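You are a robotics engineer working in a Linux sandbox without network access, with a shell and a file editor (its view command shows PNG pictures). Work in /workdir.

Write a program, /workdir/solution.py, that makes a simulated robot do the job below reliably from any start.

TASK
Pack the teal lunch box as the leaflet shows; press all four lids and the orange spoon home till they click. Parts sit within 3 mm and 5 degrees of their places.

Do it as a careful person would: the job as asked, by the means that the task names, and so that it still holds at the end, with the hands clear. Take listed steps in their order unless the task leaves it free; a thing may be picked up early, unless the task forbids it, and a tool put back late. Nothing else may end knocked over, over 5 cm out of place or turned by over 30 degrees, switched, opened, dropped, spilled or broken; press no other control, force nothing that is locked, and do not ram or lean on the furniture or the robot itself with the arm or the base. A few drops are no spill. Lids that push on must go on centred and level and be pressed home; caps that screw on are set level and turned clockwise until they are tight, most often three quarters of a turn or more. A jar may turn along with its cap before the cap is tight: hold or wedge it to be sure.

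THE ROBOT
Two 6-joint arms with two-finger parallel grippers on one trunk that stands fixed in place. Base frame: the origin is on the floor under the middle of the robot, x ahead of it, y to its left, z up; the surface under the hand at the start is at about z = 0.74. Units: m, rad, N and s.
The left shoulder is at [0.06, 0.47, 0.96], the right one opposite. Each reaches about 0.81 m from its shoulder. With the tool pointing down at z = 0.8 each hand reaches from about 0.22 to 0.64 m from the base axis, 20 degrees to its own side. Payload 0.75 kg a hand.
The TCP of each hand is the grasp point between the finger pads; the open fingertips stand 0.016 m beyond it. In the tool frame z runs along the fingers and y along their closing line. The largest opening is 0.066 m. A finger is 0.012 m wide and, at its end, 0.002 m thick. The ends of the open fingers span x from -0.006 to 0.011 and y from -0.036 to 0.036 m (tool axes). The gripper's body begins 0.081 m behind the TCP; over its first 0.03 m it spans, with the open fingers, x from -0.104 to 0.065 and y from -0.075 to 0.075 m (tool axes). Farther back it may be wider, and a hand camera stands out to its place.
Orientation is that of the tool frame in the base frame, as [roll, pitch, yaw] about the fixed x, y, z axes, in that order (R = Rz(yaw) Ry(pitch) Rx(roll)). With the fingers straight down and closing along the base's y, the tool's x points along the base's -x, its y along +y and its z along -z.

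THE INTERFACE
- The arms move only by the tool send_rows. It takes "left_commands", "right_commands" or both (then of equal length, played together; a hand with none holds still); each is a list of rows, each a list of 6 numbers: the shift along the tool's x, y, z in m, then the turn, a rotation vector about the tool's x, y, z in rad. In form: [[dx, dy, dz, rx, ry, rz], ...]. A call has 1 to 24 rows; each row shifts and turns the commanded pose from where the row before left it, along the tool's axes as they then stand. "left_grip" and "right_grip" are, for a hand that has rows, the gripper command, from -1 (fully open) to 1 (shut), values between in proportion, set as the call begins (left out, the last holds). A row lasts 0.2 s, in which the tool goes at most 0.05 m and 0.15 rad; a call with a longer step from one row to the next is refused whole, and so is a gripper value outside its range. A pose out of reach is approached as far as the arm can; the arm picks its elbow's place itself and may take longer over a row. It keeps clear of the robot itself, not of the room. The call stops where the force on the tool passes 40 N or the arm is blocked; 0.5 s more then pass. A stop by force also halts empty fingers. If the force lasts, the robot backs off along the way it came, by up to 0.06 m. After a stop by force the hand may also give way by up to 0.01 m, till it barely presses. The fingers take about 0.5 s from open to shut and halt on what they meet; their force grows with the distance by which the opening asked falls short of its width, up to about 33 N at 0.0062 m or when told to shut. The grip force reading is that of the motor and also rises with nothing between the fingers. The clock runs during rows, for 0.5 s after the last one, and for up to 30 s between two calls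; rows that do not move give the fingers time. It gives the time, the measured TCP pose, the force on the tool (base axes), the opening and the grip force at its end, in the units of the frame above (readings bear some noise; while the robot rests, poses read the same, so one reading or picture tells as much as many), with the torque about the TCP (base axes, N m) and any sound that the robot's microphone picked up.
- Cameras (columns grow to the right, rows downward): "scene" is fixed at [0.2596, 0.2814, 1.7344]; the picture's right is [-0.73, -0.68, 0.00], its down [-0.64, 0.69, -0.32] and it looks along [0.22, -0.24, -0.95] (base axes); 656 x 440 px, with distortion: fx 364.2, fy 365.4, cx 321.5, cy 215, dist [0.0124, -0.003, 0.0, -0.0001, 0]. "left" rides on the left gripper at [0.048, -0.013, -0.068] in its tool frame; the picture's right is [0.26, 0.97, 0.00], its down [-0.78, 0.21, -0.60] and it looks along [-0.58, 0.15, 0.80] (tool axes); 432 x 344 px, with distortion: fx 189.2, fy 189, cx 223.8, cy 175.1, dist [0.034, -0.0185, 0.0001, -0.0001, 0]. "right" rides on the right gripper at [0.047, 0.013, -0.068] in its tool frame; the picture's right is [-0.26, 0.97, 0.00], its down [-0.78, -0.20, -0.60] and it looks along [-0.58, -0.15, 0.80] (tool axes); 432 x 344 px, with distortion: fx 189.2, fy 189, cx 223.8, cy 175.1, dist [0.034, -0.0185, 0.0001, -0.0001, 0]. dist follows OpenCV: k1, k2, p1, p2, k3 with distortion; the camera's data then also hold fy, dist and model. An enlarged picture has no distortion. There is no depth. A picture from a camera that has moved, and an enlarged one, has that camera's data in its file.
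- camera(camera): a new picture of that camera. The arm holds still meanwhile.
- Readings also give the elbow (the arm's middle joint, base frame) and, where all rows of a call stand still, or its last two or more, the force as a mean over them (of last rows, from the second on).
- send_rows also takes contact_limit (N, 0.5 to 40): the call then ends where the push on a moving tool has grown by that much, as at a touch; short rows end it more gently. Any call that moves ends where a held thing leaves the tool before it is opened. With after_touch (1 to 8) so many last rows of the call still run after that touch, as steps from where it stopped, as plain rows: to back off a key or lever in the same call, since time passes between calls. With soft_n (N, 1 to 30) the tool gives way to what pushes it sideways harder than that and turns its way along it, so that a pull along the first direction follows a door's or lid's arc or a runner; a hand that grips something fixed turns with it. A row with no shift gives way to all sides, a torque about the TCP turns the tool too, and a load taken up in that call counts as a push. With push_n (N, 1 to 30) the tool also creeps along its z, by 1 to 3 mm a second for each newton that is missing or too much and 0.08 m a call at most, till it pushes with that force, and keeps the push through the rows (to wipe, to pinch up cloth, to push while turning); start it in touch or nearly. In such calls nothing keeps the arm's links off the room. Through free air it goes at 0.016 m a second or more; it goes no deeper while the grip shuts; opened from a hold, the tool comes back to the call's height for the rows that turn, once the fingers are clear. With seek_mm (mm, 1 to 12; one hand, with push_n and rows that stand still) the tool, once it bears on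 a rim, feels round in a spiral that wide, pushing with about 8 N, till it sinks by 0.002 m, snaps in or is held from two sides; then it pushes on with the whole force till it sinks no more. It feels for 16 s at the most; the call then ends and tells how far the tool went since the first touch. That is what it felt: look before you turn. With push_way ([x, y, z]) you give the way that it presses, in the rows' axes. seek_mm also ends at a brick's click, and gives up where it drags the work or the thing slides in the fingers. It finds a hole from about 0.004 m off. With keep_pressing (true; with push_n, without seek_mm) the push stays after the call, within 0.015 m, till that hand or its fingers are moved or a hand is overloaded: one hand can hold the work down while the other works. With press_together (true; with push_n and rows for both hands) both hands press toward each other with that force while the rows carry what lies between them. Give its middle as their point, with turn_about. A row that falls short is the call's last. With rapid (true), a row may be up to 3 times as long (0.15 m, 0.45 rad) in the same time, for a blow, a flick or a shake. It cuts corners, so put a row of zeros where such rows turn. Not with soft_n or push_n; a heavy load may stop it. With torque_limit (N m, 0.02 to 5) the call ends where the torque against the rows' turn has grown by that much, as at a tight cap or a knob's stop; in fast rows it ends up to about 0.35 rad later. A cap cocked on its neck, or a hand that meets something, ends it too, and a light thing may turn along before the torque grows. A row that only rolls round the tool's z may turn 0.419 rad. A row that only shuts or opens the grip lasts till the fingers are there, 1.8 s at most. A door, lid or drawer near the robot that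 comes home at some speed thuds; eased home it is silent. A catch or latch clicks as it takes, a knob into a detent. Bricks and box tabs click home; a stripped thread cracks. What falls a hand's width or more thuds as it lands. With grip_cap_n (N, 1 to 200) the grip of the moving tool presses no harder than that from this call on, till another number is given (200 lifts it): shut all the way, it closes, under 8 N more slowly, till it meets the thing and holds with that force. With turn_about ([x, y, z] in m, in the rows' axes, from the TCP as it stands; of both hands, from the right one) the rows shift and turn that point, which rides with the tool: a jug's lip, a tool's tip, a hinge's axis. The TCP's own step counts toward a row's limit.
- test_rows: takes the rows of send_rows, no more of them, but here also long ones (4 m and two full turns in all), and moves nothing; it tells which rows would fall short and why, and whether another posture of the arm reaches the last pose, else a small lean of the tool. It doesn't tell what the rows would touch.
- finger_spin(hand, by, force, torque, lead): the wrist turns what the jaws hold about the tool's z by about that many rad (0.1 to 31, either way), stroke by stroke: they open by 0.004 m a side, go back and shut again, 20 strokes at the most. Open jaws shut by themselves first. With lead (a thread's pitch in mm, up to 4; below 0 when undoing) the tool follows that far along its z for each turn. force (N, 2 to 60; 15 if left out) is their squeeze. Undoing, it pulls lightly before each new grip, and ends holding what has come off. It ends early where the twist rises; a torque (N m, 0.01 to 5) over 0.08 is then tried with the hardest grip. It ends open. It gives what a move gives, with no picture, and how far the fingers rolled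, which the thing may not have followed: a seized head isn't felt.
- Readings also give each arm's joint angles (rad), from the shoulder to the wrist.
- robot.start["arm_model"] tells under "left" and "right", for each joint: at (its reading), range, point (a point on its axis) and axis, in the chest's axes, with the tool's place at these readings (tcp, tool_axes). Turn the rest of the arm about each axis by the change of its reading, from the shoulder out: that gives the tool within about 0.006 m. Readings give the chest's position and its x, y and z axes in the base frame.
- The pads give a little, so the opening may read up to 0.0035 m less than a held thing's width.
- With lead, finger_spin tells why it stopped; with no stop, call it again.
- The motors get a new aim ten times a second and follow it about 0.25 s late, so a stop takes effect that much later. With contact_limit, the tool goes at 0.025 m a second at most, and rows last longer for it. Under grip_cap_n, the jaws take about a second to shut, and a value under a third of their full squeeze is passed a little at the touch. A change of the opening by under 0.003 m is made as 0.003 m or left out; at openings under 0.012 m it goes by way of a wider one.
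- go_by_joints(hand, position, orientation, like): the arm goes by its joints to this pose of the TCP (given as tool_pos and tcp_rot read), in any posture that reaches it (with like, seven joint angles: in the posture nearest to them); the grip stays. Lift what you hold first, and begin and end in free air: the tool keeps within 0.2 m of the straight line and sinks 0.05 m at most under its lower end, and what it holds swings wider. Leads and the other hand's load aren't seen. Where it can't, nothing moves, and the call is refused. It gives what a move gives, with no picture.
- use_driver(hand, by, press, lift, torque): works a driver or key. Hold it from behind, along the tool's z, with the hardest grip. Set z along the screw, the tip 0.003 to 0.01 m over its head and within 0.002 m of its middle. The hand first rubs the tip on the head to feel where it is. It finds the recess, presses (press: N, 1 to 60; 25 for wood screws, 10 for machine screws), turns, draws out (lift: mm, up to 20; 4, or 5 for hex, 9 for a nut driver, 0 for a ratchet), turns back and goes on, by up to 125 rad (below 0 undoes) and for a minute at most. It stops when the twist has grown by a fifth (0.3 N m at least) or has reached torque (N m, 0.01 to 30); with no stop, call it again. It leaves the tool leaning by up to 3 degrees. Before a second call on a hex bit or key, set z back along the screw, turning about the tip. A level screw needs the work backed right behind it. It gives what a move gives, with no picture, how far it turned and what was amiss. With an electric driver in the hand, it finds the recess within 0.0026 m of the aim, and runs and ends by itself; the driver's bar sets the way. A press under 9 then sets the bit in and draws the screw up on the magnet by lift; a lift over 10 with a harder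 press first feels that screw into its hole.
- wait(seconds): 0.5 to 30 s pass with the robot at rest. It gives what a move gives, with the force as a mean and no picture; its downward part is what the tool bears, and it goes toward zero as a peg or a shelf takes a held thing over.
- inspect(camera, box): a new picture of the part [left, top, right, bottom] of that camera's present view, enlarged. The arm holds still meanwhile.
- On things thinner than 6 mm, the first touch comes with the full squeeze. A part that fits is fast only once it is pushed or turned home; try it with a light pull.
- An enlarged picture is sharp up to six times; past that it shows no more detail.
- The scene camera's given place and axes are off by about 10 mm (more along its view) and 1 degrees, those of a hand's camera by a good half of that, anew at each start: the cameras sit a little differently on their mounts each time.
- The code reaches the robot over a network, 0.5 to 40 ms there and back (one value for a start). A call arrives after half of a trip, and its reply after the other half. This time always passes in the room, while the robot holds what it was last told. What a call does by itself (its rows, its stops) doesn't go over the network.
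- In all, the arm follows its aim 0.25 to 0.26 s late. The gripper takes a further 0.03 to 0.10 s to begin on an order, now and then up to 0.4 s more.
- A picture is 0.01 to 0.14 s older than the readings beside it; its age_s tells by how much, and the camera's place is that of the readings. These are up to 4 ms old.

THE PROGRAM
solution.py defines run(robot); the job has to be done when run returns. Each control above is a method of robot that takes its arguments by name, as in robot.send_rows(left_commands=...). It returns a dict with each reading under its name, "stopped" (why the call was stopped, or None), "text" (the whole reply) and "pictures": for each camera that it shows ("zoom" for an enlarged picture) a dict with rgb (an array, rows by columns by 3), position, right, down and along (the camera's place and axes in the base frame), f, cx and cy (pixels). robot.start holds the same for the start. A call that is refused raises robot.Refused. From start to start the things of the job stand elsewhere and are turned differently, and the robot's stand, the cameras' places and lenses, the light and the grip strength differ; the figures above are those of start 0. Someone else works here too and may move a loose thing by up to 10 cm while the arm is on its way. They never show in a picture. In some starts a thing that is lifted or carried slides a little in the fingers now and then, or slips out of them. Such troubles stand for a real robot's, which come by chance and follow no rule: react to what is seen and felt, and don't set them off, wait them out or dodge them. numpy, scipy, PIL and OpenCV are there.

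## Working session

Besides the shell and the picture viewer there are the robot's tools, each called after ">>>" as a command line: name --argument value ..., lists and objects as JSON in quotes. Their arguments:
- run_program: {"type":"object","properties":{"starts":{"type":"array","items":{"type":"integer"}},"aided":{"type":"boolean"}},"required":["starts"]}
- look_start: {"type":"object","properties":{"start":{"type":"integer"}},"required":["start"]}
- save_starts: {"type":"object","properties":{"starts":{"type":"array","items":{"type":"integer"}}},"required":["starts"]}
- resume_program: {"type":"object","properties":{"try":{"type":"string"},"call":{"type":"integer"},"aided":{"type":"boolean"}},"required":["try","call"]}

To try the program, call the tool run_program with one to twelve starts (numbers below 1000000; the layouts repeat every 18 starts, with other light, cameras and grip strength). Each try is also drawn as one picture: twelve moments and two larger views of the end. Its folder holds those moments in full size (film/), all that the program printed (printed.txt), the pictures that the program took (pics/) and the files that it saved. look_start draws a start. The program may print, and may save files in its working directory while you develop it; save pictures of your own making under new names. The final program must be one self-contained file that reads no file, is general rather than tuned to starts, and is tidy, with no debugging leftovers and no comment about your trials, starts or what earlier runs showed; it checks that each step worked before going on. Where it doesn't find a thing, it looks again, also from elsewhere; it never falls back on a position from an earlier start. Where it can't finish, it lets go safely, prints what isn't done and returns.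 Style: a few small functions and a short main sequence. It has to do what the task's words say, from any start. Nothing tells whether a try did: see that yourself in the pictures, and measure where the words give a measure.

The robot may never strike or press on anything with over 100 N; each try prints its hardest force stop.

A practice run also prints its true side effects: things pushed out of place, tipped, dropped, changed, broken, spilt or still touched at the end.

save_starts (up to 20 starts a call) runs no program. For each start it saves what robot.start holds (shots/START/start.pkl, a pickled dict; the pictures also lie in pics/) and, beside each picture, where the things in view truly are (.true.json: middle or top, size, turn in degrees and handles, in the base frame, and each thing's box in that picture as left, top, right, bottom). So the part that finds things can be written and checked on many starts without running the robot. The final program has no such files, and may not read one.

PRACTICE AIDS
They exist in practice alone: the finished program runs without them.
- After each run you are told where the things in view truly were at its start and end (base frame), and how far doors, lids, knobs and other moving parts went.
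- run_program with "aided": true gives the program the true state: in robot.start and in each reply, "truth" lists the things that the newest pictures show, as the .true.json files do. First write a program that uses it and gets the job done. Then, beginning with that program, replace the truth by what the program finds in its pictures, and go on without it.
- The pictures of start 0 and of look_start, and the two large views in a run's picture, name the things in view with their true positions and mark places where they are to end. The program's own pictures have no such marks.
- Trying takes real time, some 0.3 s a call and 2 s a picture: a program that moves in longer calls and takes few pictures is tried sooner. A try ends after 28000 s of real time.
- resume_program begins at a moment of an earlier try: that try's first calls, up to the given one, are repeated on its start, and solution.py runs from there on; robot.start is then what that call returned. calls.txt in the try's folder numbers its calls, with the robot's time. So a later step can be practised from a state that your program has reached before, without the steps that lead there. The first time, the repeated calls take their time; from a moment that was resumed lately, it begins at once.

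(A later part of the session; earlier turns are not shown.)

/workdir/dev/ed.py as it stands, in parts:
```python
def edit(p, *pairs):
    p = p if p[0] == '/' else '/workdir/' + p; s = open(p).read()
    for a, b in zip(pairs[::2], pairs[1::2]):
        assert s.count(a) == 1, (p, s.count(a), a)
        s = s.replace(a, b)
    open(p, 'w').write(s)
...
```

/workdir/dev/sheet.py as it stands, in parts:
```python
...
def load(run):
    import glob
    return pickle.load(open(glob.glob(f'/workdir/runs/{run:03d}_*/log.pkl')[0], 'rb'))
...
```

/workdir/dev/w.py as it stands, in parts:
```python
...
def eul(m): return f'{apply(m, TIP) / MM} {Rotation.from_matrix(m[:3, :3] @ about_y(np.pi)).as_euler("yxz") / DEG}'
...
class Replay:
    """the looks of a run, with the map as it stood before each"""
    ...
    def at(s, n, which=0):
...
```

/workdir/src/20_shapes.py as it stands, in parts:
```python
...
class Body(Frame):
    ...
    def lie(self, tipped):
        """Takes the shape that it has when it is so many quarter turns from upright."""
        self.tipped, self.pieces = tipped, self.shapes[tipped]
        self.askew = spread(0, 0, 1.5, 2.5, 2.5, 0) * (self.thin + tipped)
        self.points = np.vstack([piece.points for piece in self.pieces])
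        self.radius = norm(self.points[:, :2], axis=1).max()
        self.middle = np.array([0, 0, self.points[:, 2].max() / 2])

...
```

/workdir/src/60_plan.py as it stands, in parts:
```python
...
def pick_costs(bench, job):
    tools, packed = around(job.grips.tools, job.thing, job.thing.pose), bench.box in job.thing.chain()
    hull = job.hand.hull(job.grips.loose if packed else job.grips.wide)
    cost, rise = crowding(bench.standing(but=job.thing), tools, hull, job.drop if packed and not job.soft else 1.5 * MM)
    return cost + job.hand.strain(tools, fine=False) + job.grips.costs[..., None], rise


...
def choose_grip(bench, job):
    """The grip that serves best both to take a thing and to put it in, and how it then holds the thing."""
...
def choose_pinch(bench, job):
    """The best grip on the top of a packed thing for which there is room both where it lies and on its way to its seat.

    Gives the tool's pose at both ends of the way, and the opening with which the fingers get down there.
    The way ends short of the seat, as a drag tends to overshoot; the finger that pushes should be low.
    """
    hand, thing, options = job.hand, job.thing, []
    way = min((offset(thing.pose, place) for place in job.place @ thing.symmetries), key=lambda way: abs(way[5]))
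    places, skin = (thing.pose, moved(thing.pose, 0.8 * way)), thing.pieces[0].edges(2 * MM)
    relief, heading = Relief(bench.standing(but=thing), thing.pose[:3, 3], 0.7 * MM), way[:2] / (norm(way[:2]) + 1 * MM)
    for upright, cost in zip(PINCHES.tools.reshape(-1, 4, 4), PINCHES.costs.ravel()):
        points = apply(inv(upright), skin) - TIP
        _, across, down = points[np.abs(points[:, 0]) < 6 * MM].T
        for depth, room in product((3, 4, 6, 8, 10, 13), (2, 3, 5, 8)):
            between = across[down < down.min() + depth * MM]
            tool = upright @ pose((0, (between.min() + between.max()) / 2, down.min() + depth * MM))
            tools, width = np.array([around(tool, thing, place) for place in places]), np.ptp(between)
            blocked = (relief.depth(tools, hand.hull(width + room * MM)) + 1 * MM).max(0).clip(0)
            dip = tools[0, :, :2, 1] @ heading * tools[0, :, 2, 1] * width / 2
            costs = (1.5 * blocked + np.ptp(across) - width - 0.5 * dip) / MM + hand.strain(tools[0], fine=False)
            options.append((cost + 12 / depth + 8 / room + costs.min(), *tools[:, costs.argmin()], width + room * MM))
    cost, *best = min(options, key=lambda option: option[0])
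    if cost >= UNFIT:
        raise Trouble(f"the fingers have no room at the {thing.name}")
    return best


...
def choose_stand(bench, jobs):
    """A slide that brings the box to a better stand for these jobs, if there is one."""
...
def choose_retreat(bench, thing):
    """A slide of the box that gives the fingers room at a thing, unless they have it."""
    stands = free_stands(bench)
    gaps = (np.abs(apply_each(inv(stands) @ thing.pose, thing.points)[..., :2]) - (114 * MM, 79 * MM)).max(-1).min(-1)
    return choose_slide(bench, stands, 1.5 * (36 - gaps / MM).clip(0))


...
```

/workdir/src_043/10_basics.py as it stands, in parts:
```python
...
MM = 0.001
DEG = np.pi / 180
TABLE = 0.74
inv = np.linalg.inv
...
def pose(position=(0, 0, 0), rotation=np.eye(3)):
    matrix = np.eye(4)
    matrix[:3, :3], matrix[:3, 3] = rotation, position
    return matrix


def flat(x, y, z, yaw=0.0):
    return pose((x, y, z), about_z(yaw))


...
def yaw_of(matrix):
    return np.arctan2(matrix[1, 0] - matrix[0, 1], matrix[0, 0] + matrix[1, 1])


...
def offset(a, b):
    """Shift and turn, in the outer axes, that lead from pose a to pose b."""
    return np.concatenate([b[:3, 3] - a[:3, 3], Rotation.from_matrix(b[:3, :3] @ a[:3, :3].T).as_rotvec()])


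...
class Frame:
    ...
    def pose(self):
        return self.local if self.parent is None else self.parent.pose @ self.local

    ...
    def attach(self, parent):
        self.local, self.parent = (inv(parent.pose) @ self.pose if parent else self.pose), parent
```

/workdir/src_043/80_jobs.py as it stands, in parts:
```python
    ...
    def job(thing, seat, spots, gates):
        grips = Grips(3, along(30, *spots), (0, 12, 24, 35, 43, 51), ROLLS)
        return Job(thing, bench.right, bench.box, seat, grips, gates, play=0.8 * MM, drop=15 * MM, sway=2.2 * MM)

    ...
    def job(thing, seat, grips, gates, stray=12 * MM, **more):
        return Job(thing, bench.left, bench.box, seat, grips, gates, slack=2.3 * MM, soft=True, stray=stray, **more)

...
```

```bash
cd /workdir && cat dev/w.py | head -120; ls dev; cat mk
```

```text
# offline helpers on top of the real sources
import sys, glob, pickle, time, json, os
sys.path.insert(0, '/workdir/dev')
from sheet import load, pic, mosaic, sheet
for f in sorted(glob.glob('/workdir/src/*.py')): exec(compile(open(f).read(), f, 'exec'))
exec(open('/workdir/dev/rec.py').read().replace("open('log.txt', 'w')", "sys.stdout").replace('def run(', 'def run_('))
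def given(p): return pose(p['position'], Rotation.from_matrix(np.array([p['right'], p['down'], p['along']]).T).as_matrix())
draw = overlay
def ms(M): return ' '.join(f'{short(b.name)}:{m.share:.2f}/{m.count}' for b, m in M.items() if m.count)
def eul(m): return f'{apply(m, TIP) / MM} {Rotation.from_matrix(m[:3, :3] @ about_y(np.pi)).as_euler("yxz") / DEG}'
def true_bench(s):
    """a bench with the map filled from the truth of a saved start"""
    class F: start = pickle.load(open(f'/workdir/shots/{s}/start.pkl', 'rb'))
    tr = json.load(open(glob.glob(f'/workdir/shots/{s}/pics/*scene.true.json')[0])); tr = tr if isinstance(tr, list) else tr.get('things', tr)
    b = Bench(F); jobs = list_jobs(b); tr = list(tr)
    for t in b.kit[:]:
        x = next(x for x in tr if x['name'] == t.name); tr.remove(x)
        t.local = flat(*x['centre'][:2], TABLE + .004 * (t is not b.box), x['yaw'] * DEG); t.found = True
    tray = b.add('tray', tray_shape(268, 'dark'), 180); tray.local = jobs[0].thing.local @ at(0, -83, -4)
    board = b.add('board', tray_shape(228, 'wood'), 180)
    pots = np.mean([j.thing.pose[:3, 3] for j in jobs[3:6]], 0); P = sorted((j.thing.pose[:2, 3] for j in jobs[3:6]), key=lambda p: p[1]); y = np.arctan2(*(P[2] - P[0])[::-1]) + np.pi
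    board.local = flat(*pots[:2], TABLE, y) @ at(0, -133)
    for t, w, i in ((tray, 268, -1), (board, 228, 1)):
        t.found = True; u = b.add('surroundings', surroundings_shape(w, i)); u.parent, u.found = t, True
    b.trays = [board, tray]
    return b, jobs
class Replay:
    """the looks of a run, with the map as it stood before each"""
    def __init__(s, run):
        s.L = pickle.load(open(f'/workdir/runs/{run}/log.pkl', 'rb')); s.S = pickle.load(open(f'/workdir/runs/{run}/states.pkl', 'rb'))
    def at(s, n, which=0):
        global TAP
        e = [x for x in s.S if x[0] == n][which]; st = e[-1]
        class F: start = s.L[0][2]
        b = Bench(F); jobs = list_jobs(b)
        for nm in st['names'][len(b.kit):]:
            if nm == 'surroundings': b.add(nm, surroundings_shape(*((228, 1) if b.kit[-1].name == 'board' else (268, -1))))
            else: b.add(nm, tray_shape(*((228, 'wood') if nm == 'board' else (268, 'dark'))), 180)
        fr = b.kit + [f for h in (*b.hands, b.overhead) for f in (h.tool, h.camera)]; b.overhead.doubt = st.get('over', 1); b.trays = [t for t in b.kit if t.name in ('board', 'tray')]
        for h, d in zip(b.hands, st['hands']):
            h.__dict__.update(d); h.load = b.kit[d['load']] if d['load'] is not None else None; h.read = h.forward(h.q); h.forearm.local = d.get('arm', h.forearm.local)
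            for f, w in zip(h.fingers, (1, -1)): f.local = pose((0, w * h.width / 2, 0))
        for f, (l, p, fo) in zip(fr, st['frames']): f.local, f.parent, f.found = l, fr[p] if p is not None else None, fo
        P = {}
        for side in e[2]:
            h = getattr(b, side.replace('scene', 'overhead')); r = [x[2] for x in s.L[:n] if x[0] == 'inspect' and x[1]['camera'] == side][-1]; P[h] = Picture(r['pictures']['zoom'], h.camera)
        class T: truth = ([x[2]['truth'] for x in s.L[:n] if x[2].get('truth')] or [[]])[-1]; log = []; time = 0
        TAP = T
        focus = b.kit[e[3]] if len(e) > 5 and e[3] is not None else None
        return b, jobs, P, focus, {b.kit[k]: v for k, v in e[-2].items()}
def views(b, P, k=2): return [overlay(p, b.things() + h.fingers, b.scene(), k) for h, p in P.items()]
def save(ims, cols=2):
    w = min(864, 1728 // cols); ims = [cv2.resize(i, (w, w * 688 // 864), interpolation=cv2.INTER_AREA) for i in ims]
    while len(ims) % cols: ims.append(ims[0] * 0)
    cv2.imwrite('/workdir/pics/a.png', np.vstack([np.hstack(ims[i:i + cols]) for i in range(0, len(ims), cols)])[..., ::-1])
def track(run, lo, hi, side, spot=TIP, frame=None):
    """the read pose after each call, against the first, in the box's axes"""
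    R = Replay(run); n = max(x[0] for x in R.S if x[0] <= lo); b = R.at(n, -1)[0]; h = getattr(b, side); A = b.box.pose[:3, :3]; first = None
    if h.load is not None and spot is TIP: spot = apply(h.load.local, h.load.middle)
    for i in range(lo - 1, hi):
        nm, kw, r, _ = R.L[i]
        if side + '_tool_pos' not in r: continue
        Arm.note(h, r); m = h.read @ pose(spot)
        if first is None: first = m; q0 = h.q
        o = offset(first, m); print(i + 1, nm[:4], len(kw.get(side + '_commands', [])), o[:3] @ A / MM, o[3:] @ A / DEG, 'dq', np.round((h.q - q0) * 1000).astype(int), 'F', np.array(r[side + '_force']) @ A, round(r[side + '_grip_width'] / MM, 1), r.get('heard') or '')
def follow(run, lo, hi, side, name, near=None):
    """the true pose of a thing in the box after each call, beside the read fingertips"""
    L = pickle.load(open(f'/workdir/runs/{run}/log.pkl', 'rb')); first = None; box = None
    for i in range(hi):
        nm, kw, r, _ = L[i]; T = r.get('truth') or []
        box = next((x for x in T if x['name'] == 'teal lunch box'), box)
        if i < lo - 1 or nm != 'send_rows': continue
        B = flat(*box['centre'][:2], TABLE, box['yaw'] * DEG); A = B[:3, :3]
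        tip = apply(pose(r[side + '_tool_pos'], Rotation.from_euler('xyz', r[side + '_tcp_rot']).as_matrix()), TIP)
        if first is None: first = tip
        c = sorted((x for x in T if x['name'] == name), key=lambda x: norm(tip[:2] - x['centre'][:2]))[:1]
        print(i + 1, len(kw.get(side + '_commands', [])), 'tip', (tip - first) @ A / MM, 'w %.1f' % (r[side + '_grip_width'] / MM), 'F', np.array(r[side + '_force']) @ A, *[f"thing {apply(inv(B), x['centre']) / MM} {x['yaw'] - box['yaw']:.0f} t{x.get('tilt')}" for x in c], 'box', box['centre'][:2])
def joints(run, lo, hi, side):
    """commanded and read joints, call by call"""
    R = Replay(run); e = max((x for x in R.S if x[0] <= lo), key=lambda x: x[0]); n = e[0]; b = R.at(n, -1)[0]; h = getattr(b, side); cmd = h.command; q0 = h.q; print('trim', (h.trim * 1000).round().astype(int).tolist(), 'q', q0)
    for i in range(n, hi):
        nm, kw, r, _ = R.L[i]
        if side + '_commands' not in kw: continue
        for row in kw[side + '_commands']: cmd = cmd @ pose(row[:3], turn(row[3:]))
        Arm.note(h, r)
        if i >= lo - 1: print(i + 1, len(kw[side + '_commands']), 'aim', np.round((h.solve(cmd) - q0) * 1000).astype(int), 'q', np.round((h.q - q0) * 1000).astype(int), 'aim-q', np.round((h.solve(cmd) - h.q) * 1000).astype(int), apply(h.read, TIP) / MM)
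a1.py
a2.py
best.pkl
bur.py
cams5.pkl
cams5b.pkl
cams5c.pkl
cams8.pkl
data
drops.py
e1.py
e10.py
e11.py
e12.py
e13.py
e14.py
e15.py
e16.py
e16b.py
e17.py
e2.py
e20.py
e21.py
e22.py
e23.py
e24.py
e3.py
e4.py
e5.py
e6.py
e7.py
e8.py
e9.py
e_mishap.py
ed.py
explib.py
fingersets.pkl
g1.py
g10.py
g2.py
g3.py
g4.py
g5.py
g6.py
g7.py
g8.py
g9.py
geo.py
k.py
leaf.py
mand.py
none.py
old_arm.py
old_basics.py
old_colour.py
old_vision.py
ortho.py
rec.py
rows6.pkl
rs.py
sheet.py
slips.py
smoke.py
soft.py
spoon.py
t1.py
t10.py
t11.py
t12.py
t13.py
t14.py
t15.py
t16.py
t2.py
t3.py
t5.py
t6.py
t7.py
t8.py
t9.py
t_gauge.py
t_glit.py
t_lead.py
t_search.py
traycheck.py
v.py
w.py
#!/bin/bash
# mk dev/x.py : solution.py = sources + recorder + experiment
cd /workdir; cat src/*.py dev/rec.py "$@" > solution.py; python3 -m py_compile solution.py
```

```bash
cd /workdir && cat src/50_bench.py
```

```text
# ---------------------------------------------------------------- the map

PACKED, STANDING = spread(1, 1, 0, 0, 0, 0.5), spread(2.5, 2.5, 0, 0, 0, 1)
ASTRAY, ROUGH = spread(4, 4, 0, 0, 0, 3), spread(8, 8, 0, 0, 0, 5)
FIXED = np.zeros(6)
HELD, RELEASED = spread(1.5, 0.7, 1.5, 1, 2, 1), spread(2, 2, 2, 2, 2, 3)


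class Relief:
    """How high the bodies, each widened by margin, stand around a spot."""

    CELL, SIZE = 0.5 * MM, 1500

    def __init__(self, bodies, middle, margin):
        self.corner, self.heights = middle[:2] - self.CELL * self.SIZE / 2, np.full((self.SIZE, self.SIZE), TABLE, np.float32)
        slices = []
        for points in (apply(body.pose, piece.points) for body in bodies for piece in body.pieces if piece.planes is not None):
            slices += [points[points[:, 2] > level - 0.6 * MM] for level in np.unique(points[:, 2].round(3))]
        for points in sorted(slices, key=lambda points: points[:, 2].min()):
            hull = cv2.convexHull(self.cells(points))
            cv2.fillConvexPoly(self.heights, hull, float(points[:, 2].min()))
            cv2.polylines(self.heights, [hull], True, float(points[:, 2].min()), max(1, round(2 * margin / self.CELL)))

    def cells(self, points):
        return np.round((points[..., :2] - self.corner) / self.CELL).astype(np.int32)

    def at(self, points):
        cells = self.cells(points).clip(0, self.SIZE - 1)
        return self.heights[cells[..., 1], cells[..., 0]]

    def depth(self, poses, points):
        """For each pose, how far it would have to rise for all its points to be free."""
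        world = apply_each(poses, points)
        return (self.at(world) - world[..., 2]).max(-1)


class Bench:
    """The two hands, and the map of the things that they have found."""

    def __init__(self, robot):
        self.robot = Link(robot)
        self.hands = self.left, self.right = Hand(self.robot, "left"), Hand(self.robot, "right")
        self.overhead = Overhead(self.robot)
        self.kit, self.trays = [], []
        self.box, self.lid = self.add("teal lunch box", box_shape(), ends=2), self.add("lunch box lid", box_lid_shape(), ends=2)
        self.box.local = flat(0.45, 0.03, TABLE)  # where the search for it begins

    def add(self, *details, **more):
        self.kit.append(Body(*details, **more))
        return self.kit[-1]

    def other(self, hand):
        return self.left if hand is self.right else self.right

    def things(self):
        return [thing for thing in self.kit if all(frame.found for frame in thing.chain())]

    def family(self, thing):
        """A thing and all that it carries."""
        return [other for other in self.kit if thing in other.chain()]

    def standing(self, but=None):
        """The things that no hand holds, without one of them and what it carries."""
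        return [thing for thing in self.things() if not {but, self.left.tool, self.right.tool} & set(thing.chain())]

    def scene(self):
        return self.things() + [part for hand in self.hands for part in hand.parts + [hand.forearm]]

    def align(self, eye, pictures, marks):
        """Shifts a tool's pose to where its picture of the marks, and the others' pictures of its load, roughly fit."""
        own = pictures[eye]
        sights = [(own, trace(own, marks, self.scene()), -1)]
        others = [picture for picture in pictures.values() if eye.load and picture is not own]
        sights += [(other, trace(other, [eye.load], self.scene()), 1) for other in others]
        depths = [own.project(apply(line.body.pose, line.points))[1] for _, lines, _ in sights for line in lines]
        if depths:
            depth, (shift, tilt) = np.median(np.concatenate(depths)), 2.4 * eye.spread()[[0, 3]]
            across, step = np.hypot(shift, tilt * depth), 3 * depth / own.f
            shifts = grid((across, across, shift), (step, step, 0.02 * depth)) @ eye.camera.pose[:3, :3].T
            eye.tool.local = pose(best_shifts(sights, shifts, 3, across / 2.4)[0][0]) @ eye.tool.local

    def nudged(self, thing, picture, place):
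        """A place for a standing thing, shifted by up to a finger's width to where the thing roughly fits a picture."""
        before, thing.local = thing.local, place
        lines = trace(picture, self.family(thing), self.scene())
        if lines:
            step = max(1.5 * picture.project(thing.pose[:3, 3])[1] / picture.f, 0.8 * MM)
            shift = best_shifts([(picture, lines, 1)], grid((12 * MM, 12 * MM, 0), step), 2.5, 7 * MM)[0][0]
            place = place @ inv(thing.pose) @ pose(shift) @ thing.pose
        thing.local = before
        return place

    def adjust(self, pictures, focus=None, loose=(), fixed=()):
        """Fits the map and the cameras to pictures, given by eye. The loose things come with the doubt in their poses."""
        things, eyes = self.things(), sorted((eye for eye in pictures if eye not in fixed), key=lambda eye: bool(eye.load))
        marks = [thing for thing in self.standing() if not focus or focus.chain()[-1] in thing.chain()]
        loose = {**{eye.load: HELD for eye in eyes if eye.load}, **({focus: ASTRAY + focus.askew} if focus else {}), **dict(loose)}
        guess = Guess({**{thing: PACKED if thing.parent else STANDING for thing in things}, **loose,
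                       **{thing: FIXED for thing in things if thing in fixed}, **{eye.tool: eye.spread() for eye in eyes}})
        bodies, results = things + [finger for eye in eyes if eye.load for finger in eye.fingers], []
        for twist in (0, 1.3, -1.3):
            guess.undo()
            for eye in eyes:
                eye.tool.local = moved(eye.tool.local, twist * eye.spread() * np.r_[0, 0, 0, eye.tool.pose[:3, 2]])
                self.align(eye, pictures, marks)
                if focus and focus not in fixed and eye is eyes[0] and twist >= 0:
                    focus.local = self.nudged(focus, pictures[eye], focus.local)
            matches = fit(pictures.values(), bodies, self.scene(), guess, ((24, 3), (10, 2), (5, 1), (2, 0)))
            whole = total(matches, {*marks, *loose})
            results.append((total(matches, things).merit - 1.5 * surprise(guess.offsets()), whole, matches, guess.present()))
            if whole.share > 0.8:
                break
        _, whole, matches, poses = max(results, key=lambda result: result[0])
        if whole.all_hits < 12 or whole.share < 0.38:
            guess.undo()
            return {thing: Match() for thing in things}
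        guess.restore(poses)
        for thing, before in zip(things, guess.poses):
            match = total(matches, self.family(thing))
            if match.share < (0.25 if thing in loose else 0.6 + 3 / (match.count + 1)):
                thing.local = before
        for eye in eyes:
            eye.trust(np.clip(2.4 - 3.3 * whole.share, 0, 0.6))
        return matches

    def vacant(self, thing, spots):
        """Those of the spots where nothing else stands, nor a twin close by, at the height of what is there."""
        others = self.standing(but=thing)
        spots = np.c_[spots[:, :2], Relief(others, spots.mean(0), 5 * MM).at(spots)]
        for twin in [other for other in others if other.name == thing.name]:
            spots = spots[norm(spots - twin.pose[:3, 3], axis=1) > 25 * MM]
        return spots[spots[:, 2] < TABLE + 6 * MM]

    def candidates(self, thing, picture, middle, reach):
        """The few poses, upright and within reach of middle, in which a thing's outline lies best on a picture."""
        step = max(2.5 * MM, 2.2 * picture.project(middle)[1] / picture.f)
        spots = self.vacant(thing, middle[:2] + grid((reach, reach), step))
        spots, family = spots[picture.contains(picture.project(spots)[0])], self.family(thing)
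        trials, chosen, before = [], [], thing.local
        for yaw in np.arange(0, thing.period / thing.ends, 1.5 * step / thing.radius) if len(spots) else ():
            thing.local = flat(*middle, yaw)
            lines = trace(picture, [body for body in family if body is thing or body.radius > 0.1], family, spacing=3, crop=False)
            shifts, scores = best_shifts([(picture, lines, 1)], spots - middle, 2.5)
            trials += [(score, flat(*(middle + shift), yaw)) for shift, score in zip(shifts[:60], scores)]
        for score, thing.local in sorted(trials, key=lambda trial: -trial[0])[:600]:
            if score > 0.2 and len(chosen) < 12 and all(norm((thing.local - other)[:3, 3]) > 12 * MM for _, other in chosen):
                chosen.append((score + 0.15 * tint(picture, thing), thing.local))
        thing.local, chosen = before, sorted(chosen, key=lambda trial: -trial[0])[:4]
        return [place @ at(yaw=180 * end) for _, place in chosen for end in range(thing.ends)]

    def choose(self, thing, pictures, places, doubt=ROUGH, least=0.55, lead=0):
        """Puts a thing into the map at that one of the places where it fits pictures best; the first has a lead.

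        Gives the number of that place, from 1, or 0 if the thing has less than the least share of hits there.
        """
        results, family, before = [], self.family(thing), (thing.local, thing.found)
        thing.found = True
        for number, thing.local in enumerate(places, 1):
            guess = Guess({thing: doubt, **{eye.tool: eye.spread() for eye in pictures}})
            match = total(fit(pictures.values(), family, self.scene(), guess), family)
            colour = np.mean([tint(picture, thing) for picture in pictures.values()])
            results.append((match.merit + 6 * colour + lead * (number == 1), match.share + 0.1 * colour, number, guess.present()))
            guess.undo()
        _, thing.clarity, number, poses = max(results, key=lambda result: result[0], default=(0, 0, 0, ()))
        if thing.clarity < least:
            thing.local, thing.found = before
            return 0
        guess.restore(poses)
        return number

    def tell_apart(self, pair, picture):
        """Lets two things that look alike trade places in the map, if a picture fits better that way."""
        before, places, merits = Guess(dict.fromkeys(pair, FIXED)), [thing.pose for thing in pair], []
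        for order in (places, places[::-1]):
            for thing, place in zip(pair, order):
                thing.local = self.nudged(thing, picture, thing.local @ inv(thing.pose) @ place)
            merits.append(total(fit([picture], pair, self.scene(), Guess(dict.fromkeys(pair, ASTRAY))), pair).merit)
        if merits[1] < merits[0] + 4:
            before.undo()

    def has_slid(self, hand, pictures):
        """Tells whether a load has slid or swung between the fingers, and if so follows it in the map."""
        thing, before, axes, trials = hand.load, hand.load.local, hand.tool.pose[:3, :3], []
        shifts = grid((21 * MM, 0, 21 * MM), 1.5 * MM) @ axes.T
        for swing in range(-24, 25, 6):
            thing.local = about(TIP, about_y(swing * DEG)) @ before
            sights = [(picture, trace(picture, [thing], self.scene()), 1) for picture in pictures.values()]
            best, scores = best_shifts(sights, shifts, 2.5, 20 * MM)
            trials.append((scores[0] - abs(swing) / 400, pose(best[0] @ axes) @ thing.local))
        thing.local, trials = before, sorted(trials, key=lambda trial: -trial[0])
        guess = Guess(dict.fromkeys([thing] + [eye.tool for eye in pictures], FIXED))
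        slid = self.choose(thing, pictures, [before] + [place for _, place in trials[:3]], HELD, 0.4, lead=22) > 1
        if slid and norm(apply(thing.local, thing.points) - apply(before, thing.points), axis=1).max() > 3.5 * MM:
            return True
        guess.undo()
        return False
```

```bash
cd /workdir && ./p <<'EOF'
from ed import *
edit('src/60_plan.py',
"""            options.append((cost + 12 / depth + 8 / room + costs.min(), *tools[:, costs.argmin()], width + room * MM))
""",
"""            if width + room * MM < job.grips.loose + (5 if thing.shapes[1:] == () else 0.5) * MM:
                options.append((cost + 12 / depth + 8 / room + costs.min(), *tools[:, costs.argmin()], width + room * MM))
""")
EOF
grep -n "shapes" src/10_basics.py src/20_shapes.py | head -20; sed -n 1,124p src/10_basics.py
```

```text
src/10_basics.py:3:The hand cameras fit the outlines of known shapes to their pictures. This keeps one map of all things and tells where
src/20_shapes.py:3:# ---------------------------------------------------------------- shapes, in mm from the middle of a thing's foot
src/20_shapes.py:74:    A thin one may lean, or hang high, in what holds it. Fallen are its shapes when it is one and two quarter turns from upright.
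src/20_shapes.py:82:        self.name, self.shapes, self.period, self.ends, self.found = name, [pieces, *fallen], period * DEG, ends, False
src/20_shapes.py:88:        self.tipped, self.pieces = tipped, self.shapes[tipped]
"""Packs the teal lunch box as its leaflet shows.

The hand cameras fit the outlines of known shapes to their pictures. This keeps one map of all things and tells where
each hand truly is in it. One hand fetches a part and puts it in while the other one watches.
"""
from collections import namedtuple
from contextlib import suppress
from dataclasses import astuple, dataclass, replace
from itertools import combinations, product, takewhile

import cv2
import numpy as np
from scipy.spatial import ConvexHull
from scipy.spatial.transform import Rotation

MM = 0.001
DEG = np.pi / 180
TABLE = 0.74
inv = np.linalg.inv
norm = np.linalg.norm


class Trouble(Exception):
    """A step did not work."""


class BadHold(Trouble):
    """A thing has to be set down and taken anew."""


# ---------------------------------------------------------------- poses

def turn(vector):
    return cv2.Rodrigues(np.array(vector, float))[0]


def about_x(angle):
    return turn((angle, 0, 0))


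def about_y(angle):
    return turn((0, angle, 0))


def about_z(angle):
    return turn((0, 0, angle))


def pose(position=(0, 0, 0), rotation=np.eye(3)):
    matrix = np.eye(4)
    matrix[:3, :3], matrix[:3, 3] = rotation, position
    return matrix


def flat(x, y, z, yaw=0.0):
    return pose((x, y, z), about_z(yaw))


def raised(matrix, height):
    return pose((0, 0, height)) @ matrix


def at(x=0, y=0, z=0, yaw=0, tilt=0):
    """A pose given in mm and degrees."""
    return pose(np.array([x, y, z]) * MM, about_z(yaw * DEG) @ about_y(tilt * DEG))


def about(point, rotation):
    return pose(point - rotation @ point, rotation)


def yaw_of(matrix):
    return np.arctan2(matrix[1, 0] - matrix[0, 1], matrix[0, 0] + matrix[1, 1])


def wrap(angle, period=2 * np.pi):
    return (angle + period / 2) % period - period / 2


def apply(matrix, points):
    return np.asarray(points) @ matrix[:3, :3].T + matrix[:3, 3]


def apply_each(matrices, points):
    return points @ matrices[..., :3, :3].swapaxes(-1, -2) + matrices[..., None, :3, 3]


def offset(a, b):
    """Shift and turn, in the outer axes, that lead from pose a to pose b."""
    return np.concatenate([b[:3, 3] - a[:3, 3], Rotation.from_matrix(b[:3, :3] @ a[:3, :3].T).as_rotvec()])


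def moved(a, step):
    return pose(a[:3, 3] + step[:3], turn(step[3:]) @ a[:3, :3])


def spread(*values):
    """Three lengths in mm and three angles in degrees, in m and rad."""
    return np.array(values, float) * np.repeat([MM, DEG], 3)


def grid(reaches, steps):
    """Points about the origin, so far along each axis and so far apart."""
    axes = [np.arange(-(reach // step), reach // step + 1) * step for reach, step in np.broadcast(reaches, steps)]
    return np.stack(np.meshgrid(*axes), -1).reshape(-1, len(axes))


class Frame:
    """A pose, in the room or in a parent frame."""

    found = True

    def __init__(self, local, parent=None):
        self.local, self.parent = local, parent

    @property
    def pose(self):
        return self.local if self.parent is None else self.parent.pose @ self.local

    def chain(self):
        return [self] + (self.parent.chain() if self.parent else [])

    def attach(self, parent):
        self.local, self.parent = (inv(parent.pose) @ self.pose if parent else self.pose), parent
```

```bash
cd /workdir && cat src/20_shapes.py
```

```text
# ---------------------------------------------------------------- shapes, in mm from the middle of a thing's foot

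class Piece:
    """A convex solid. If it has a colour, its outline is looked for, from the height floor up.

    Within its halo, the edges of other things can't be told from its own.
    """

    def __init__(self, points, colour=None, solid=True, floor=-np.inf, halo=0):
        self.points, self.colour, self.floor, self.halo = np.vstack(points) * MM, colour, floor * MM, halo * MM
        self.middle = (self.points.min(0) + self.points.max(0)) / 2
        self.radius = norm(self.points - self.middle, axis=1).max()
        self.planes = np.unique(ConvexHull(self.points).equations.round(7), axis=0) if solid else None

    def edges(self, spacing):
        """Points along the solid's edges, and across its faces."""
        pairs = {tuple(sorted(pair)) for face in ConvexHull(self.points).simplices for pair in combinations(face, 2)}
        return np.vstack([np.linspace(a, b, int(norm(b - a) / spacing) + 2) for a, b in self.points[list(pairs)]])

    def cut(self, depths):
        """Its part in front of a plane, given how far its points lie before that."""
        front, back = depths > 0, depths <= 0
        share = (depths[front, None] / (depths[front, None] - depths[back]))[..., None]
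        crossings = self.points[front, None] * (1 - share) + self.points[back] * share
        return np.vstack([self.points[front], crossings.reshape(-1, 3)])

    def corners(self, pixels):
        return cv2.convexHull(pixels.astype(np.float32), returnPoints=False)[:, 0]

    def hides(self, eye, points, foreign):
        rays = points - eye
        hidden = norm(np.cross(rays, self.middle - eye), axis=1) < (self.radius + self.halo) * norm(rays, axis=1)
        normals = self.planes[:, :3]
        slope = rays[hidden] @ normals.T + 1e-12
        crossing = -(normals @ eye + self.planes[:, 3] + 0.3 * MM - self.halo * foreign[hidden, None]) / slope
        hidden[hidden] = np.where(slope < 0, crossing, 0).max(1) < np.where(slope > 0, crossing, 1).min(1).clip(max=1)
        return hidden


class Line(Piece):
    """A closed edge, with its colour on the left as seen from above."""

    def __init__(self, points, colour):
        super().__init__(points, colour, solid=False)

    def cut(self, depths):
        ahead, deeper = np.roll(self.points, -1, 0), np.roll(depths, -1)
        crossings = self.points + (ahead - self.points) * (depths / (depths - deeper + 1e-12))[:, None]
        return np.stack([self.points, crossings], 1)[np.c_[depths > 0, depths * deeper < 0]]

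    def corners(self, pixels):
        return np.arange(len(pixels))[::-1]


class Face(Line):
    """The rim of a face, which shows only from the front."""

    def corners(self, pixels):
        return super().corners(pixels)[:None if cv2.contourArea(pixels.astype(np.float32), oriented=True) < 0 else 1]


class Space(Piece):
    """Room to be kept out of, which hides nothing."""

    def hides(self, eye, points, foreign):
        return np.zeros(len(points), bool)


class Body(Frame):
    """A thing. It looks the same after a turn by period degrees; if ends is 2, only details tell one end from the other.

    A thin one may lean, or hang high, in what holds it. Fallen are its shapes when it is one and two quarter turns from upright.
    """

    def __init__(self, name, pieces, period=360, ends=1, thin=False, fallen=()):
        super().__init__(np.eye(4))
        self.thin = thin
        self.lost = 0  # how often it has had to be searched for again
        self.clarity = 0  # how well it showed when it was last looked for
        self.name, self.shapes, self.period, self.ends, self.found = name, [pieces, *fallen], period * DEG, ends, False
        self.symmetries = np.array([at(yaw=yaw) for yaw in range(0, 360, period)])
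        self.lie(0)

    def lie(self, tipped):
        """Takes the shape that it has when it is so many quarter turns from upright."""
        self.tipped, self.pieces = tipped, self.shapes[tipped]
        self.askew = spread(0, 0, 1.5, 2.5, 2.5, 0) * (self.thin + tipped)
        self.points = np.vstack([piece.points for piece in self.pieces])
        self.radius = norm(self.points[:, :2], axis=1).max()
        self.middle = np.array([0, 0, self.points[:, 2].max() / 2])

    def resembles(self, other):
        """Whether both are round and of one colour."""
        return max(self.period, other.period) < 90 * DEG and self.pieces[0].colour == other.pieces[0].colour


def circle(radius, z, x=0, y=0):
    angles = np.arange(48) * np.pi / 24
    return np.c_[x + radius * np.cos(angles), y + radius * np.sin(angles), np.full(48, z)]


def rounded(length, width, radius, z):
    angles = (np.arange(4)[:, None] + np.linspace(0, 1, 4)).ravel() * np.pi / 2
    centres = np.repeat([(1, 1), (-1, 1), (-1, -1), (1, -1)], 4, axis=0) * (length / 2 - radius, width / 2 - radius)
    return np.c_[centres + radius * np.c_[np.cos(angles), np.sin(angles)], np.full(16, z)]


def slab(length, width, radius, *levels):
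    """A rounded block; each level is a height and how far the sides stand in there."""
    return [rounded(length - 2 * inset, width - 2 * inset, max(radius - inset, 0.1), z) for z, inset in levels]


def lathe(*levels):
    return [circle(radius, z) for z, radius in levels]


def block(xs, ys, zs):
    return list(product(xs, ys, zs))


def box_shape():
    pieces = [Piece(slab(228, 158, 5.6, (1, 0), (57.8, 0.2)), "teal", solid=False, floor=15),
              Line(rounded(227.6, 157.6, 5.4, 57.8), "bright"), Line(rounded(222.4, 152.4, 2.8, 57.8)[::-1], "bright"),
              Line(rounded(222.4, 152.4, 2.8, 57.8)[::-1], "lit"), Line(rounded(227.6, 157.6, 5.4, 0.5), "any"),
              Piece(block((-111, 111), (-76, 76), (0, 4)))]
    for side in (1, -1):
        pieces += [Piece(block([111 * side], (-77, 77), (0, 57.8)) + block([113.8 * side], (-74, 74), (0, 57.8))),
                   Piece(block((-112, 112), [76 * side], (0, 57.8)) + block((-109, 109), [78.8 * side], (0, 57.8))),
                   Piece(block((107 * side, 111 * side), (8, 17), (4, 50))),
                   Piece(block((17.5 + 16 * side, 26.5 + 16 * side), (-76, -72), (4, 50)))]
    return pieces + [Line(circle(r, z, x, 45), "any") for x in (-70, 0, 70) for r, z in ((23.25, 4.3), (25.06, 8.1))]


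def divider_shape(length, ribs=()):
    half = length / 2
    top = [(-half, -1.5, 46), (half, -1.5, 46), (half, 1.5, 46), (-half, 1.5, 46)]
    return ([Piece(block((-half, half), (-1.5, 1.5), (0, 46)), "cream"), Line(top, "bright")]
            + [Piece(block((x - 1, x + 1), (-5.5, -1), (0, 39)), "any") for x in ribs])


def box_lid_shape():
    clips = [block((30 * end, 38 * end), (-50 + 6.3 * side, -50 + 9.3 * side), (9, 17.6)) for end in (1, -1) for side in (1, -1)]
    return [Piece(slab(232, 162, 7.7, (6, 0.5), (6.5, 0), (8.5, 0), (9, 0.5)), "teal", halo=2.5),
            Line(rounded(231.4, 161.4, 7.4, 8.7), "bright"), Line(rounded(231.6, 161.6, 7.5, 6.2), "bright"),
            Piece(slab(222, 152, 4, (0, 2), (2, 0), (6, 0))), Line(rounded(220, 150, 4, 1), "any"),
            Piece(slab(89.7, 16.1, 2.5, (9, 0), (25, 0), (26.4, 0.6), (27, 2)), "cream"),
            Piece(block((-50.4, -47), (-59, -41), (9, 16.3)), "cream")] + [Piece(clip, "cream") for clip in clips]


def spoon_shape():
    bowl = np.vstack(lathe((0, 4), (1.5, 8.2), (4, 11.7), (7.5, 14.9), (9.3, 16))) * (1.36, 1, 1) + (45.3, 0, 0)
    return [Piece(block((-66.6, 25), (-5.9, 5.9), (0.2, 9.8)), "orange"), Piece(bowl, "orange")]


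def pot_shape(colour):
    return [Piece(lathe((0, 21.2), (1.2, 22.4), (39.3, 25), (40, 24.4)), colour)]


def pot_lid_shape(colour):
    return [Piece(lathe((0, 28.5), (10, 28.5), (11, 27.5)), colour)]


def burrito_shape():
    """A roll of rounded square section with flat ends. Only its upper part looks silver; the rest mirrors what is around it."""
    unit, turned = circle(1, 0)[:, [2, 0, 1]], (-1, -1, 1)
    square = np.sign(unit) * np.abs(unit) ** 0.72 * (0, 17.7, 18.2)
    rim = 0.83 * square + (49.7, 0, 18)
    half = np.vstack([square + (39.5, 0, 18), rim, (52.9, 0, 18)])
    silver = np.vstack([radius * unit + (x, 0, 21) for x, radius in ((43, 15), (48, 13), (50, 9))])
    return [Space([half, half * turned], "any"), Space([half, half * turned], "sheen"),
            Face([rim], "any"), Face([rim * turned], "any"), Piece([silver, silver * turned], "foil")]


def ice_shape(length, width, height):
    levels = (0, 3), (0.9, 0.9), (3, 0), (height - 3, 0), (height - 0.9, 0.9), (height, 3)
    return [Piece(slab(length, width, 3, *levels), "blue")]


def mandarin_shape():
    return [Piece(lathe(*zip((0, 2, 6, 12, 18, 25, 31, 35, 37), (12, 18, 22.6, 24.85, 25, 24.2, 21.5, 16, 10))), "orange")]


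def tray_shape(width, colour):
    rims = [block((side * width / 2, side * (width / 2 - 6)), (-168, 168), (0, 11)) for side in (1, -1)]
    rims += [block((4 - width / 2, width / 2 - 4), (side * 172, side * 166), (0, 11)) for side in (1, -1)]
    side, floor = slab(width, 344, 14, (1, 0), (9, 0)), slab(width, 344, 14, (0, 0), (4, 0))
    return [Piece(side, colour, solid=False), Piece(floor), *map(Space, rims)]


def surroundings_shape(width, inward):
    """Around a tray whose y leads away from the robot: the table's edge, the leaflet behind it, and others' things beside it."""
    along = (-inward * (width / 2 + 200), inward * (width / 2 + 300))
    blocks = [block(along, (-400, -205), (0, 3)), block((along[0], -inward * (width / 2 + 40)), (-172, 210), (0, 60))]
    return [Space(corners) for corners in blocks + [block(along, (207 + 20 * k, 400), (0, 60 + 60 * k)) for k in range(4)]]


def finger_section(side, behind):
    """The corners of a finger so far behind its tip, in the tool's axes and with the fingers shut."""
    return block((-1.04 - 0.34 * behind, 8.6 + 0.206 * behind),
                 (side * (0.1 + 0.088 * behind), side * (1.6 + 0.43 * behind)), [16 - behind])


def finger_shape(side):
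    return [Piece(finger_section(side, 0) + finger_section(side, 34), "dark"),
            Piece(block((-15, 18), (side * 1, side * 19), [-16]) + block((-33, 30), (side * 2, side * 28), (-34, -66)))]


def forearm_shape():
    return [Piece(block((-45, 45), (-45, 45), (-40, 340)))]


def palm_shape():
    return [Piece(block((-104, 65), (-75, 75), (-130, -81))), Piece(block((-45, 45), (-45, 45), (-260, -130)))]
```

```bash
cd /workdir && ./p <<'EOF'
from ed import *
edit('src/60_plan.py', "job.grips.loose + (5 if thing.shapes[1:] == () else 0.5) * MM:", "job.grips.loose + 0.5 * MM:")
EOF
./tr 043 2>/dev/null | head -5; ./p <<'EOF'
from w import *
import time
for run in ('043_start149','043_start152','043_start156'):
    R = Replay(run); n = R.S[-1][0]
    b, jobs, P, f, l = R.at(n, -1)
    # pack all up to the mandarin in thought
    for j in jobs[:13]: j.thing.local, j.thing.parent, j.thing.found = j.seat, j.host, True; j.thing.lie(0)
    for h in b.hands: h.load = None
    for k, later in ((9, 10), (10, 11), (11, 12), (12, 13)):
        for j in jobs[later:13]: j.thing.found = False
        j = jobs[k]; j.thing.found = True
        for d in ((4, 0), (-4, 0), (0, 3), (0, -3)):
            j.thing.local = at(*d) @ j.seat
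            t = time.time()
            try:
                s, g, o = choose_pinch(b, j); print(run, j.thing.name, d, eul(inv(b.box.pose) @ s), 'open %.1f' % (o / MM), '%.1fs' % (time.time() - t))
            except Exception as e: print(run, j.thing.name, d, repr(e))
        j.thing.local = j.seat
EOF
```

```text
== 043_start148 [556 884 1121] 265 short divider|did not go down on to its seat; 320 foil burrito|slipped (made); 357 foil burrito|slipped (made); 406 blue ice pack|did not go down on to its seat; 
== 043_start149 [454 710 937] 274 foil burrito|slipped (made); 
== 043_start150 [566 955 1191] 47 long divider|the teal lunch box is not where it was; 229 foil burrito|lay against something, and has to be laid flat first; 447 blue ice pack|the fingers did not get down to the teal lunch box; 469 blue ice pack|the fingers did not get down to the teal lunch box; 525 mandarin|its place can't be reached as it is held; [566 955 1191] Traceback (most recent call last):|; 
== 043_start151 [570 952 1119] 74 long divider|the fingers did not get down to the long divider; 354 foil burrito|does not go home; 376 foil burrito|the held thing left the too; 483 foil burrito|the held thing left the too; 531 foil burrito|the held thing left the too; 554 foil burrito|the held thing left the too; [570 952 1119] Traceback (most recent call last):|; 
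== 043_start152 [510 844 1080] 282 foil burrito|lay against something, and has to be laid flat first; 408 blue ice pack|did not go down on to its seat; 
043_start149 foil burrito (4, 0) [-48.2  -52.93  29.71] [-12. -21.   0.] open 39.4 0.1s
043_start149 foil burrito (-4, 0) [-56.2  -52.93  29.71] [-12. -21.   0.] open 39.4 0.1s
043_start149 foil burrito (0, 3) [-52.2  -49.93  29.71] [-12. -21.   0.] open 39.4 0.1s
043_start149 foil burrito (0, -3) [-52.82 -54.6   32.34] [-12. -21.   0.] open 37.0 0.1s
043_start149 foil burrito (4, 0) [-48.64 -12.42  32.2 ] [-12.  14.   0.] open 35.9 0.1s
043_start149 foil burrito (-4, 0) [-56.64 -12.42  32.2 ] [-12.  14.   0.] open 35.9 0.1s
043_start149 foil burrito (0, 3) [-53.2  -10.72  34.81] [-0. 14.  0.] open 33.4 0.1s
043_start149 foil burrito (0, -3) [-53.2  -15.12  34.68] [ -0.  -7. 180.] open 34.4 0.1s
043_start149 blue ice pack (4, 0) [ 26.   -34.91  46.61] [-12.   0.  90.] open 23.0 0.1s
043_start149 blue ice pack (-4, 0) [ 18.   -34.91  46.61] [-12.   0.  90.] open 23.0 0.1s
043_start149 blue ice pack (0, 3) [ 22.   -32.11  47.59] [-12.   0.  90.] open 22.3 0.1s
043_start149 blue ice pack (0, -3) [ 22.   -38.11  47.59] [-12.   0.  90.] open 22.3 0.1s
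043_start149 mandarin (4, 0) [ 81.09 -33.01  31.85] [-24.   0. -15.] open 51.7 0.8s
043_start149 mandarin (-4, 0) [ 72.32 -32.8   29.82] [-12.   0. -15.] open 53.2 0.8s
043_start149 mandarin (0, 3) [ 75.54 -28.07  30.38] [-12.  -7.  30.] open 52.0 0.8s
043_start149 mandarin (0, -3) [ 77.09 -36.01  31.85] [-24.   0. -15.] open 51.7 0.8s
043_start152 foil burrito (4, 0) [-48.2  -52.93  29.71] [-12. -21.  -0.] open 39.4 0.1s
043_start152 foil burrito (-4, 0) [-56.2  -52.93  29.71] [-12. -21.  -0.] open 39.4 0.1s
043_start152 foil burrito (0, 3) [-52.2  -49.93  29.71] [-12. -21.  -0.] open 39.4 0.1s
043_start152 foil burrito (0, -3) [-53.2  -55.18  31.37] [ -0. -21.  -0.] open 35.4 0.1s
043_start152 foil burrito (4, 0) [-49.2  -12.15  31.08] [-0. 14.  0.] open 35.9 0.1s
043_start152 foil burrito (-4, 0) [-57.2  -12.15  31.08] [-0. 14.  0.] open 35.9 0.1s
043_start152 foil burrito (0, 3) [-53.2   -9.81  32.97] [-0. 14.  0.] open 33.4 0.1s
043_start152 foil burrito (0, -3) [-53.2  -15.12  34.68] [-0.  7.  0.] open 34.4 0.1s
043_start152 blue ice pack (4, 0) [ 26.  -32.5  46.3] [-0.  0. 90.] open 23.0 0.1s
043_start152 blue ice pack (-4, 0) [ 18.  -32.5  46.3] [-0.  0. 90.] open 23.0 0.1s
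043_start152 blue ice pack (0, 3) [ 22.   -32.11  47.59] [-12.   0.  90.] open 22.3 0.1s
043_start152 blue ice pack (0, -3) [ 22.   -38.11  47.59] [-12.   0.  90.] open 22.3 0.1s
043_start152 mandarin (4, 0) [ 80.32 -32.8   29.82] [-12.   0. -15.] open 53.2 0.8s
043_start152 mandarin (-4, 0) [ 72.32 -32.8   29.82] [-12.   0. -15.] open 53.2 0.8s
043_start152 mandarin (0, 3) [ 76.32 -29.8   29.82] [-12.   0. -15.] open 53.2 0.8s
043_start152 mandarin (0, -3) [ 76.21 -36.08  29.82] [-12.   0. -30.] open 53.2 0.8s
043_start156 foil burrito (4, 0) [-48.2  -52.93  29.71] [-12. -21.  -0.] open 39.4 0.1s
043_start156 foil burrito (-4, 0) [-56.2  -52.93  29.71] [-12. -21.  -0.] open 39.4 0.1s
043_start156 foil burrito (0, 3) [-52.2  -49.93  29.71] [-12. -21.  -0.] open 39.4 0.1s
043_start156 foil burrito (0, -3) [-53.2  -55.18  31.37] [ -0. -21.   0.] open 35.4 0.1s
043_start156 foil burrito (4, 0) [-48.64 -12.42  32.2 ] [-12.  14.   0.] open 35.9 0.1s
043_start156 foil burrito (-4, 0) [-56.64 -12.42  32.2 ] [-12.  14.   0.] open 35.9 0.1s
043_start156 foil burrito (0, 3) [-53.06  -9.92  34.09] [-12.  14.   0.] open 32.9 0.1s
043_start156 foil burrito (0, -3) [-53.2  -15.12  34.68] [-0.  7.  0.] open 34.4 0.1s
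043_start156 blue ice pack (4, 0) [ 26.  -32.5  46.3] [-0.  0. 90.] open 23.0 0.1s
043_start156 blue ice pack (-4, 0) [ 18.  -32.5  46.3] [-0.  0. 90.] open 23.0 0.1s
043_start156 blue ice pack (0, 3) [ 22.  -29.5  46.3] [-0.  0. 90.] open 23.0 0.1s
043_start156 blue ice pack (0, -3) [ 22.  -35.5  46.3] [-0.  0. 90.] open 23.0 0.1s
043_start156 mandarin (4, 0) [ 80.32 -32.8   29.82] [-12.   0. -15.] open 53.2 0.8s
043_start156 mandarin (-4, 0) [ 72.32 -32.8   29.82] [-12.   0. -15.] open 53.2 0.8s
043_start156 mandarin (0, 3) [ 76.32 -29.8   29.82] [-12.   0. -15.] open 53.2 0.8s
043_start156 mandarin (0, -3) [ 76.21 -36.08  29.82] [-12.   0. -30.] open 53.2 0.8s
```

```bash
cd /workdir && for d in runs/043_*; do grep -A14 Traceback $d/log.txt $d/printed.txt 2>/dev/null | tail -1; done | cut -c1-170; ./p <<'EOF'
from w import *
import time
R = Replay('043_start155'); n = max(x[0] for x in R.S if x[0] <= 304)
b, jobs, P, f, l = R.at(n, -1)
for h in b.hands:
    if h.load is not None: h.load.attach(None); h.load = None
j = jobs[9]
print([(x.thing.name, x.thing.parent and getattr(x.thing.parent, 'name', '?'), x.thing.found) for x in jobs[9:11]], b.box.pose[:3,3], yaw_of(b.box.pose)/DEG)
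j.thing.parent = None; j.thing.local = flat(0.327, 0.112, TABLE, -12 * DEG); j.thing.found = True; j.thing.attach(b.trays[0])
t = time.time(); s = choose_retreat(b, j.thing); print(time.time() - t)
if s:
    hand, grip, grips, stand = s; print(hand.side, offset(b.box.pose, stand) / [MM,MM,MM,DEG,DEG,DEG]); b.box.local = stand
seat = at(0, 0, 4)
jj = replace(j, host=b.trays[0], seat=inv(b.trays[0].pose) @ jobs[10].thing.pose @ at(0, 45), rocks=False)
try:
    g = choose_grip(b, jj); print([eul(x) for x in g])
except Exception as e: print(repr(e))
print(pick_costs(b, j)[0].min())
t = time.time(); s = choose_stand(b, jobs[9:]); print(time.time() - t, s and offset(b.box.pose, s[3]) / [MM,MM,MM,DEG,DEG,DEG])
EOF
```

```text
runs/043_start150/log.txt-    r = f(*a, **k)
runs/043_start151/log.txt-    r = f(*a, **k)
runs/043_start154/log.txt-    try: cs(b, job)
runs/043_start155/log.txt-    r = f(*a, **k)
runs/043_start156/log.txt-    r = f(*a, **k)
runs/043_start158/log.txt-    r = f(*a, **k)
[('foil burrito', 'teal lunch box', True), ('foil burrito', 'tray', True)] [0.36 0.01 0.74] -2.1932285377621636
0.20717239379882812
right [ 12. -40.   0.   0.   0.   0.]
['[ 0.    0.   18.83] [10.  0. -0.]', '[ 0.    0.   18.83] [10.  0. -0.]']
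0.07432969124472952
0.44474101066589355 [ 0. 32.  0.  0.  0.  0.]
```

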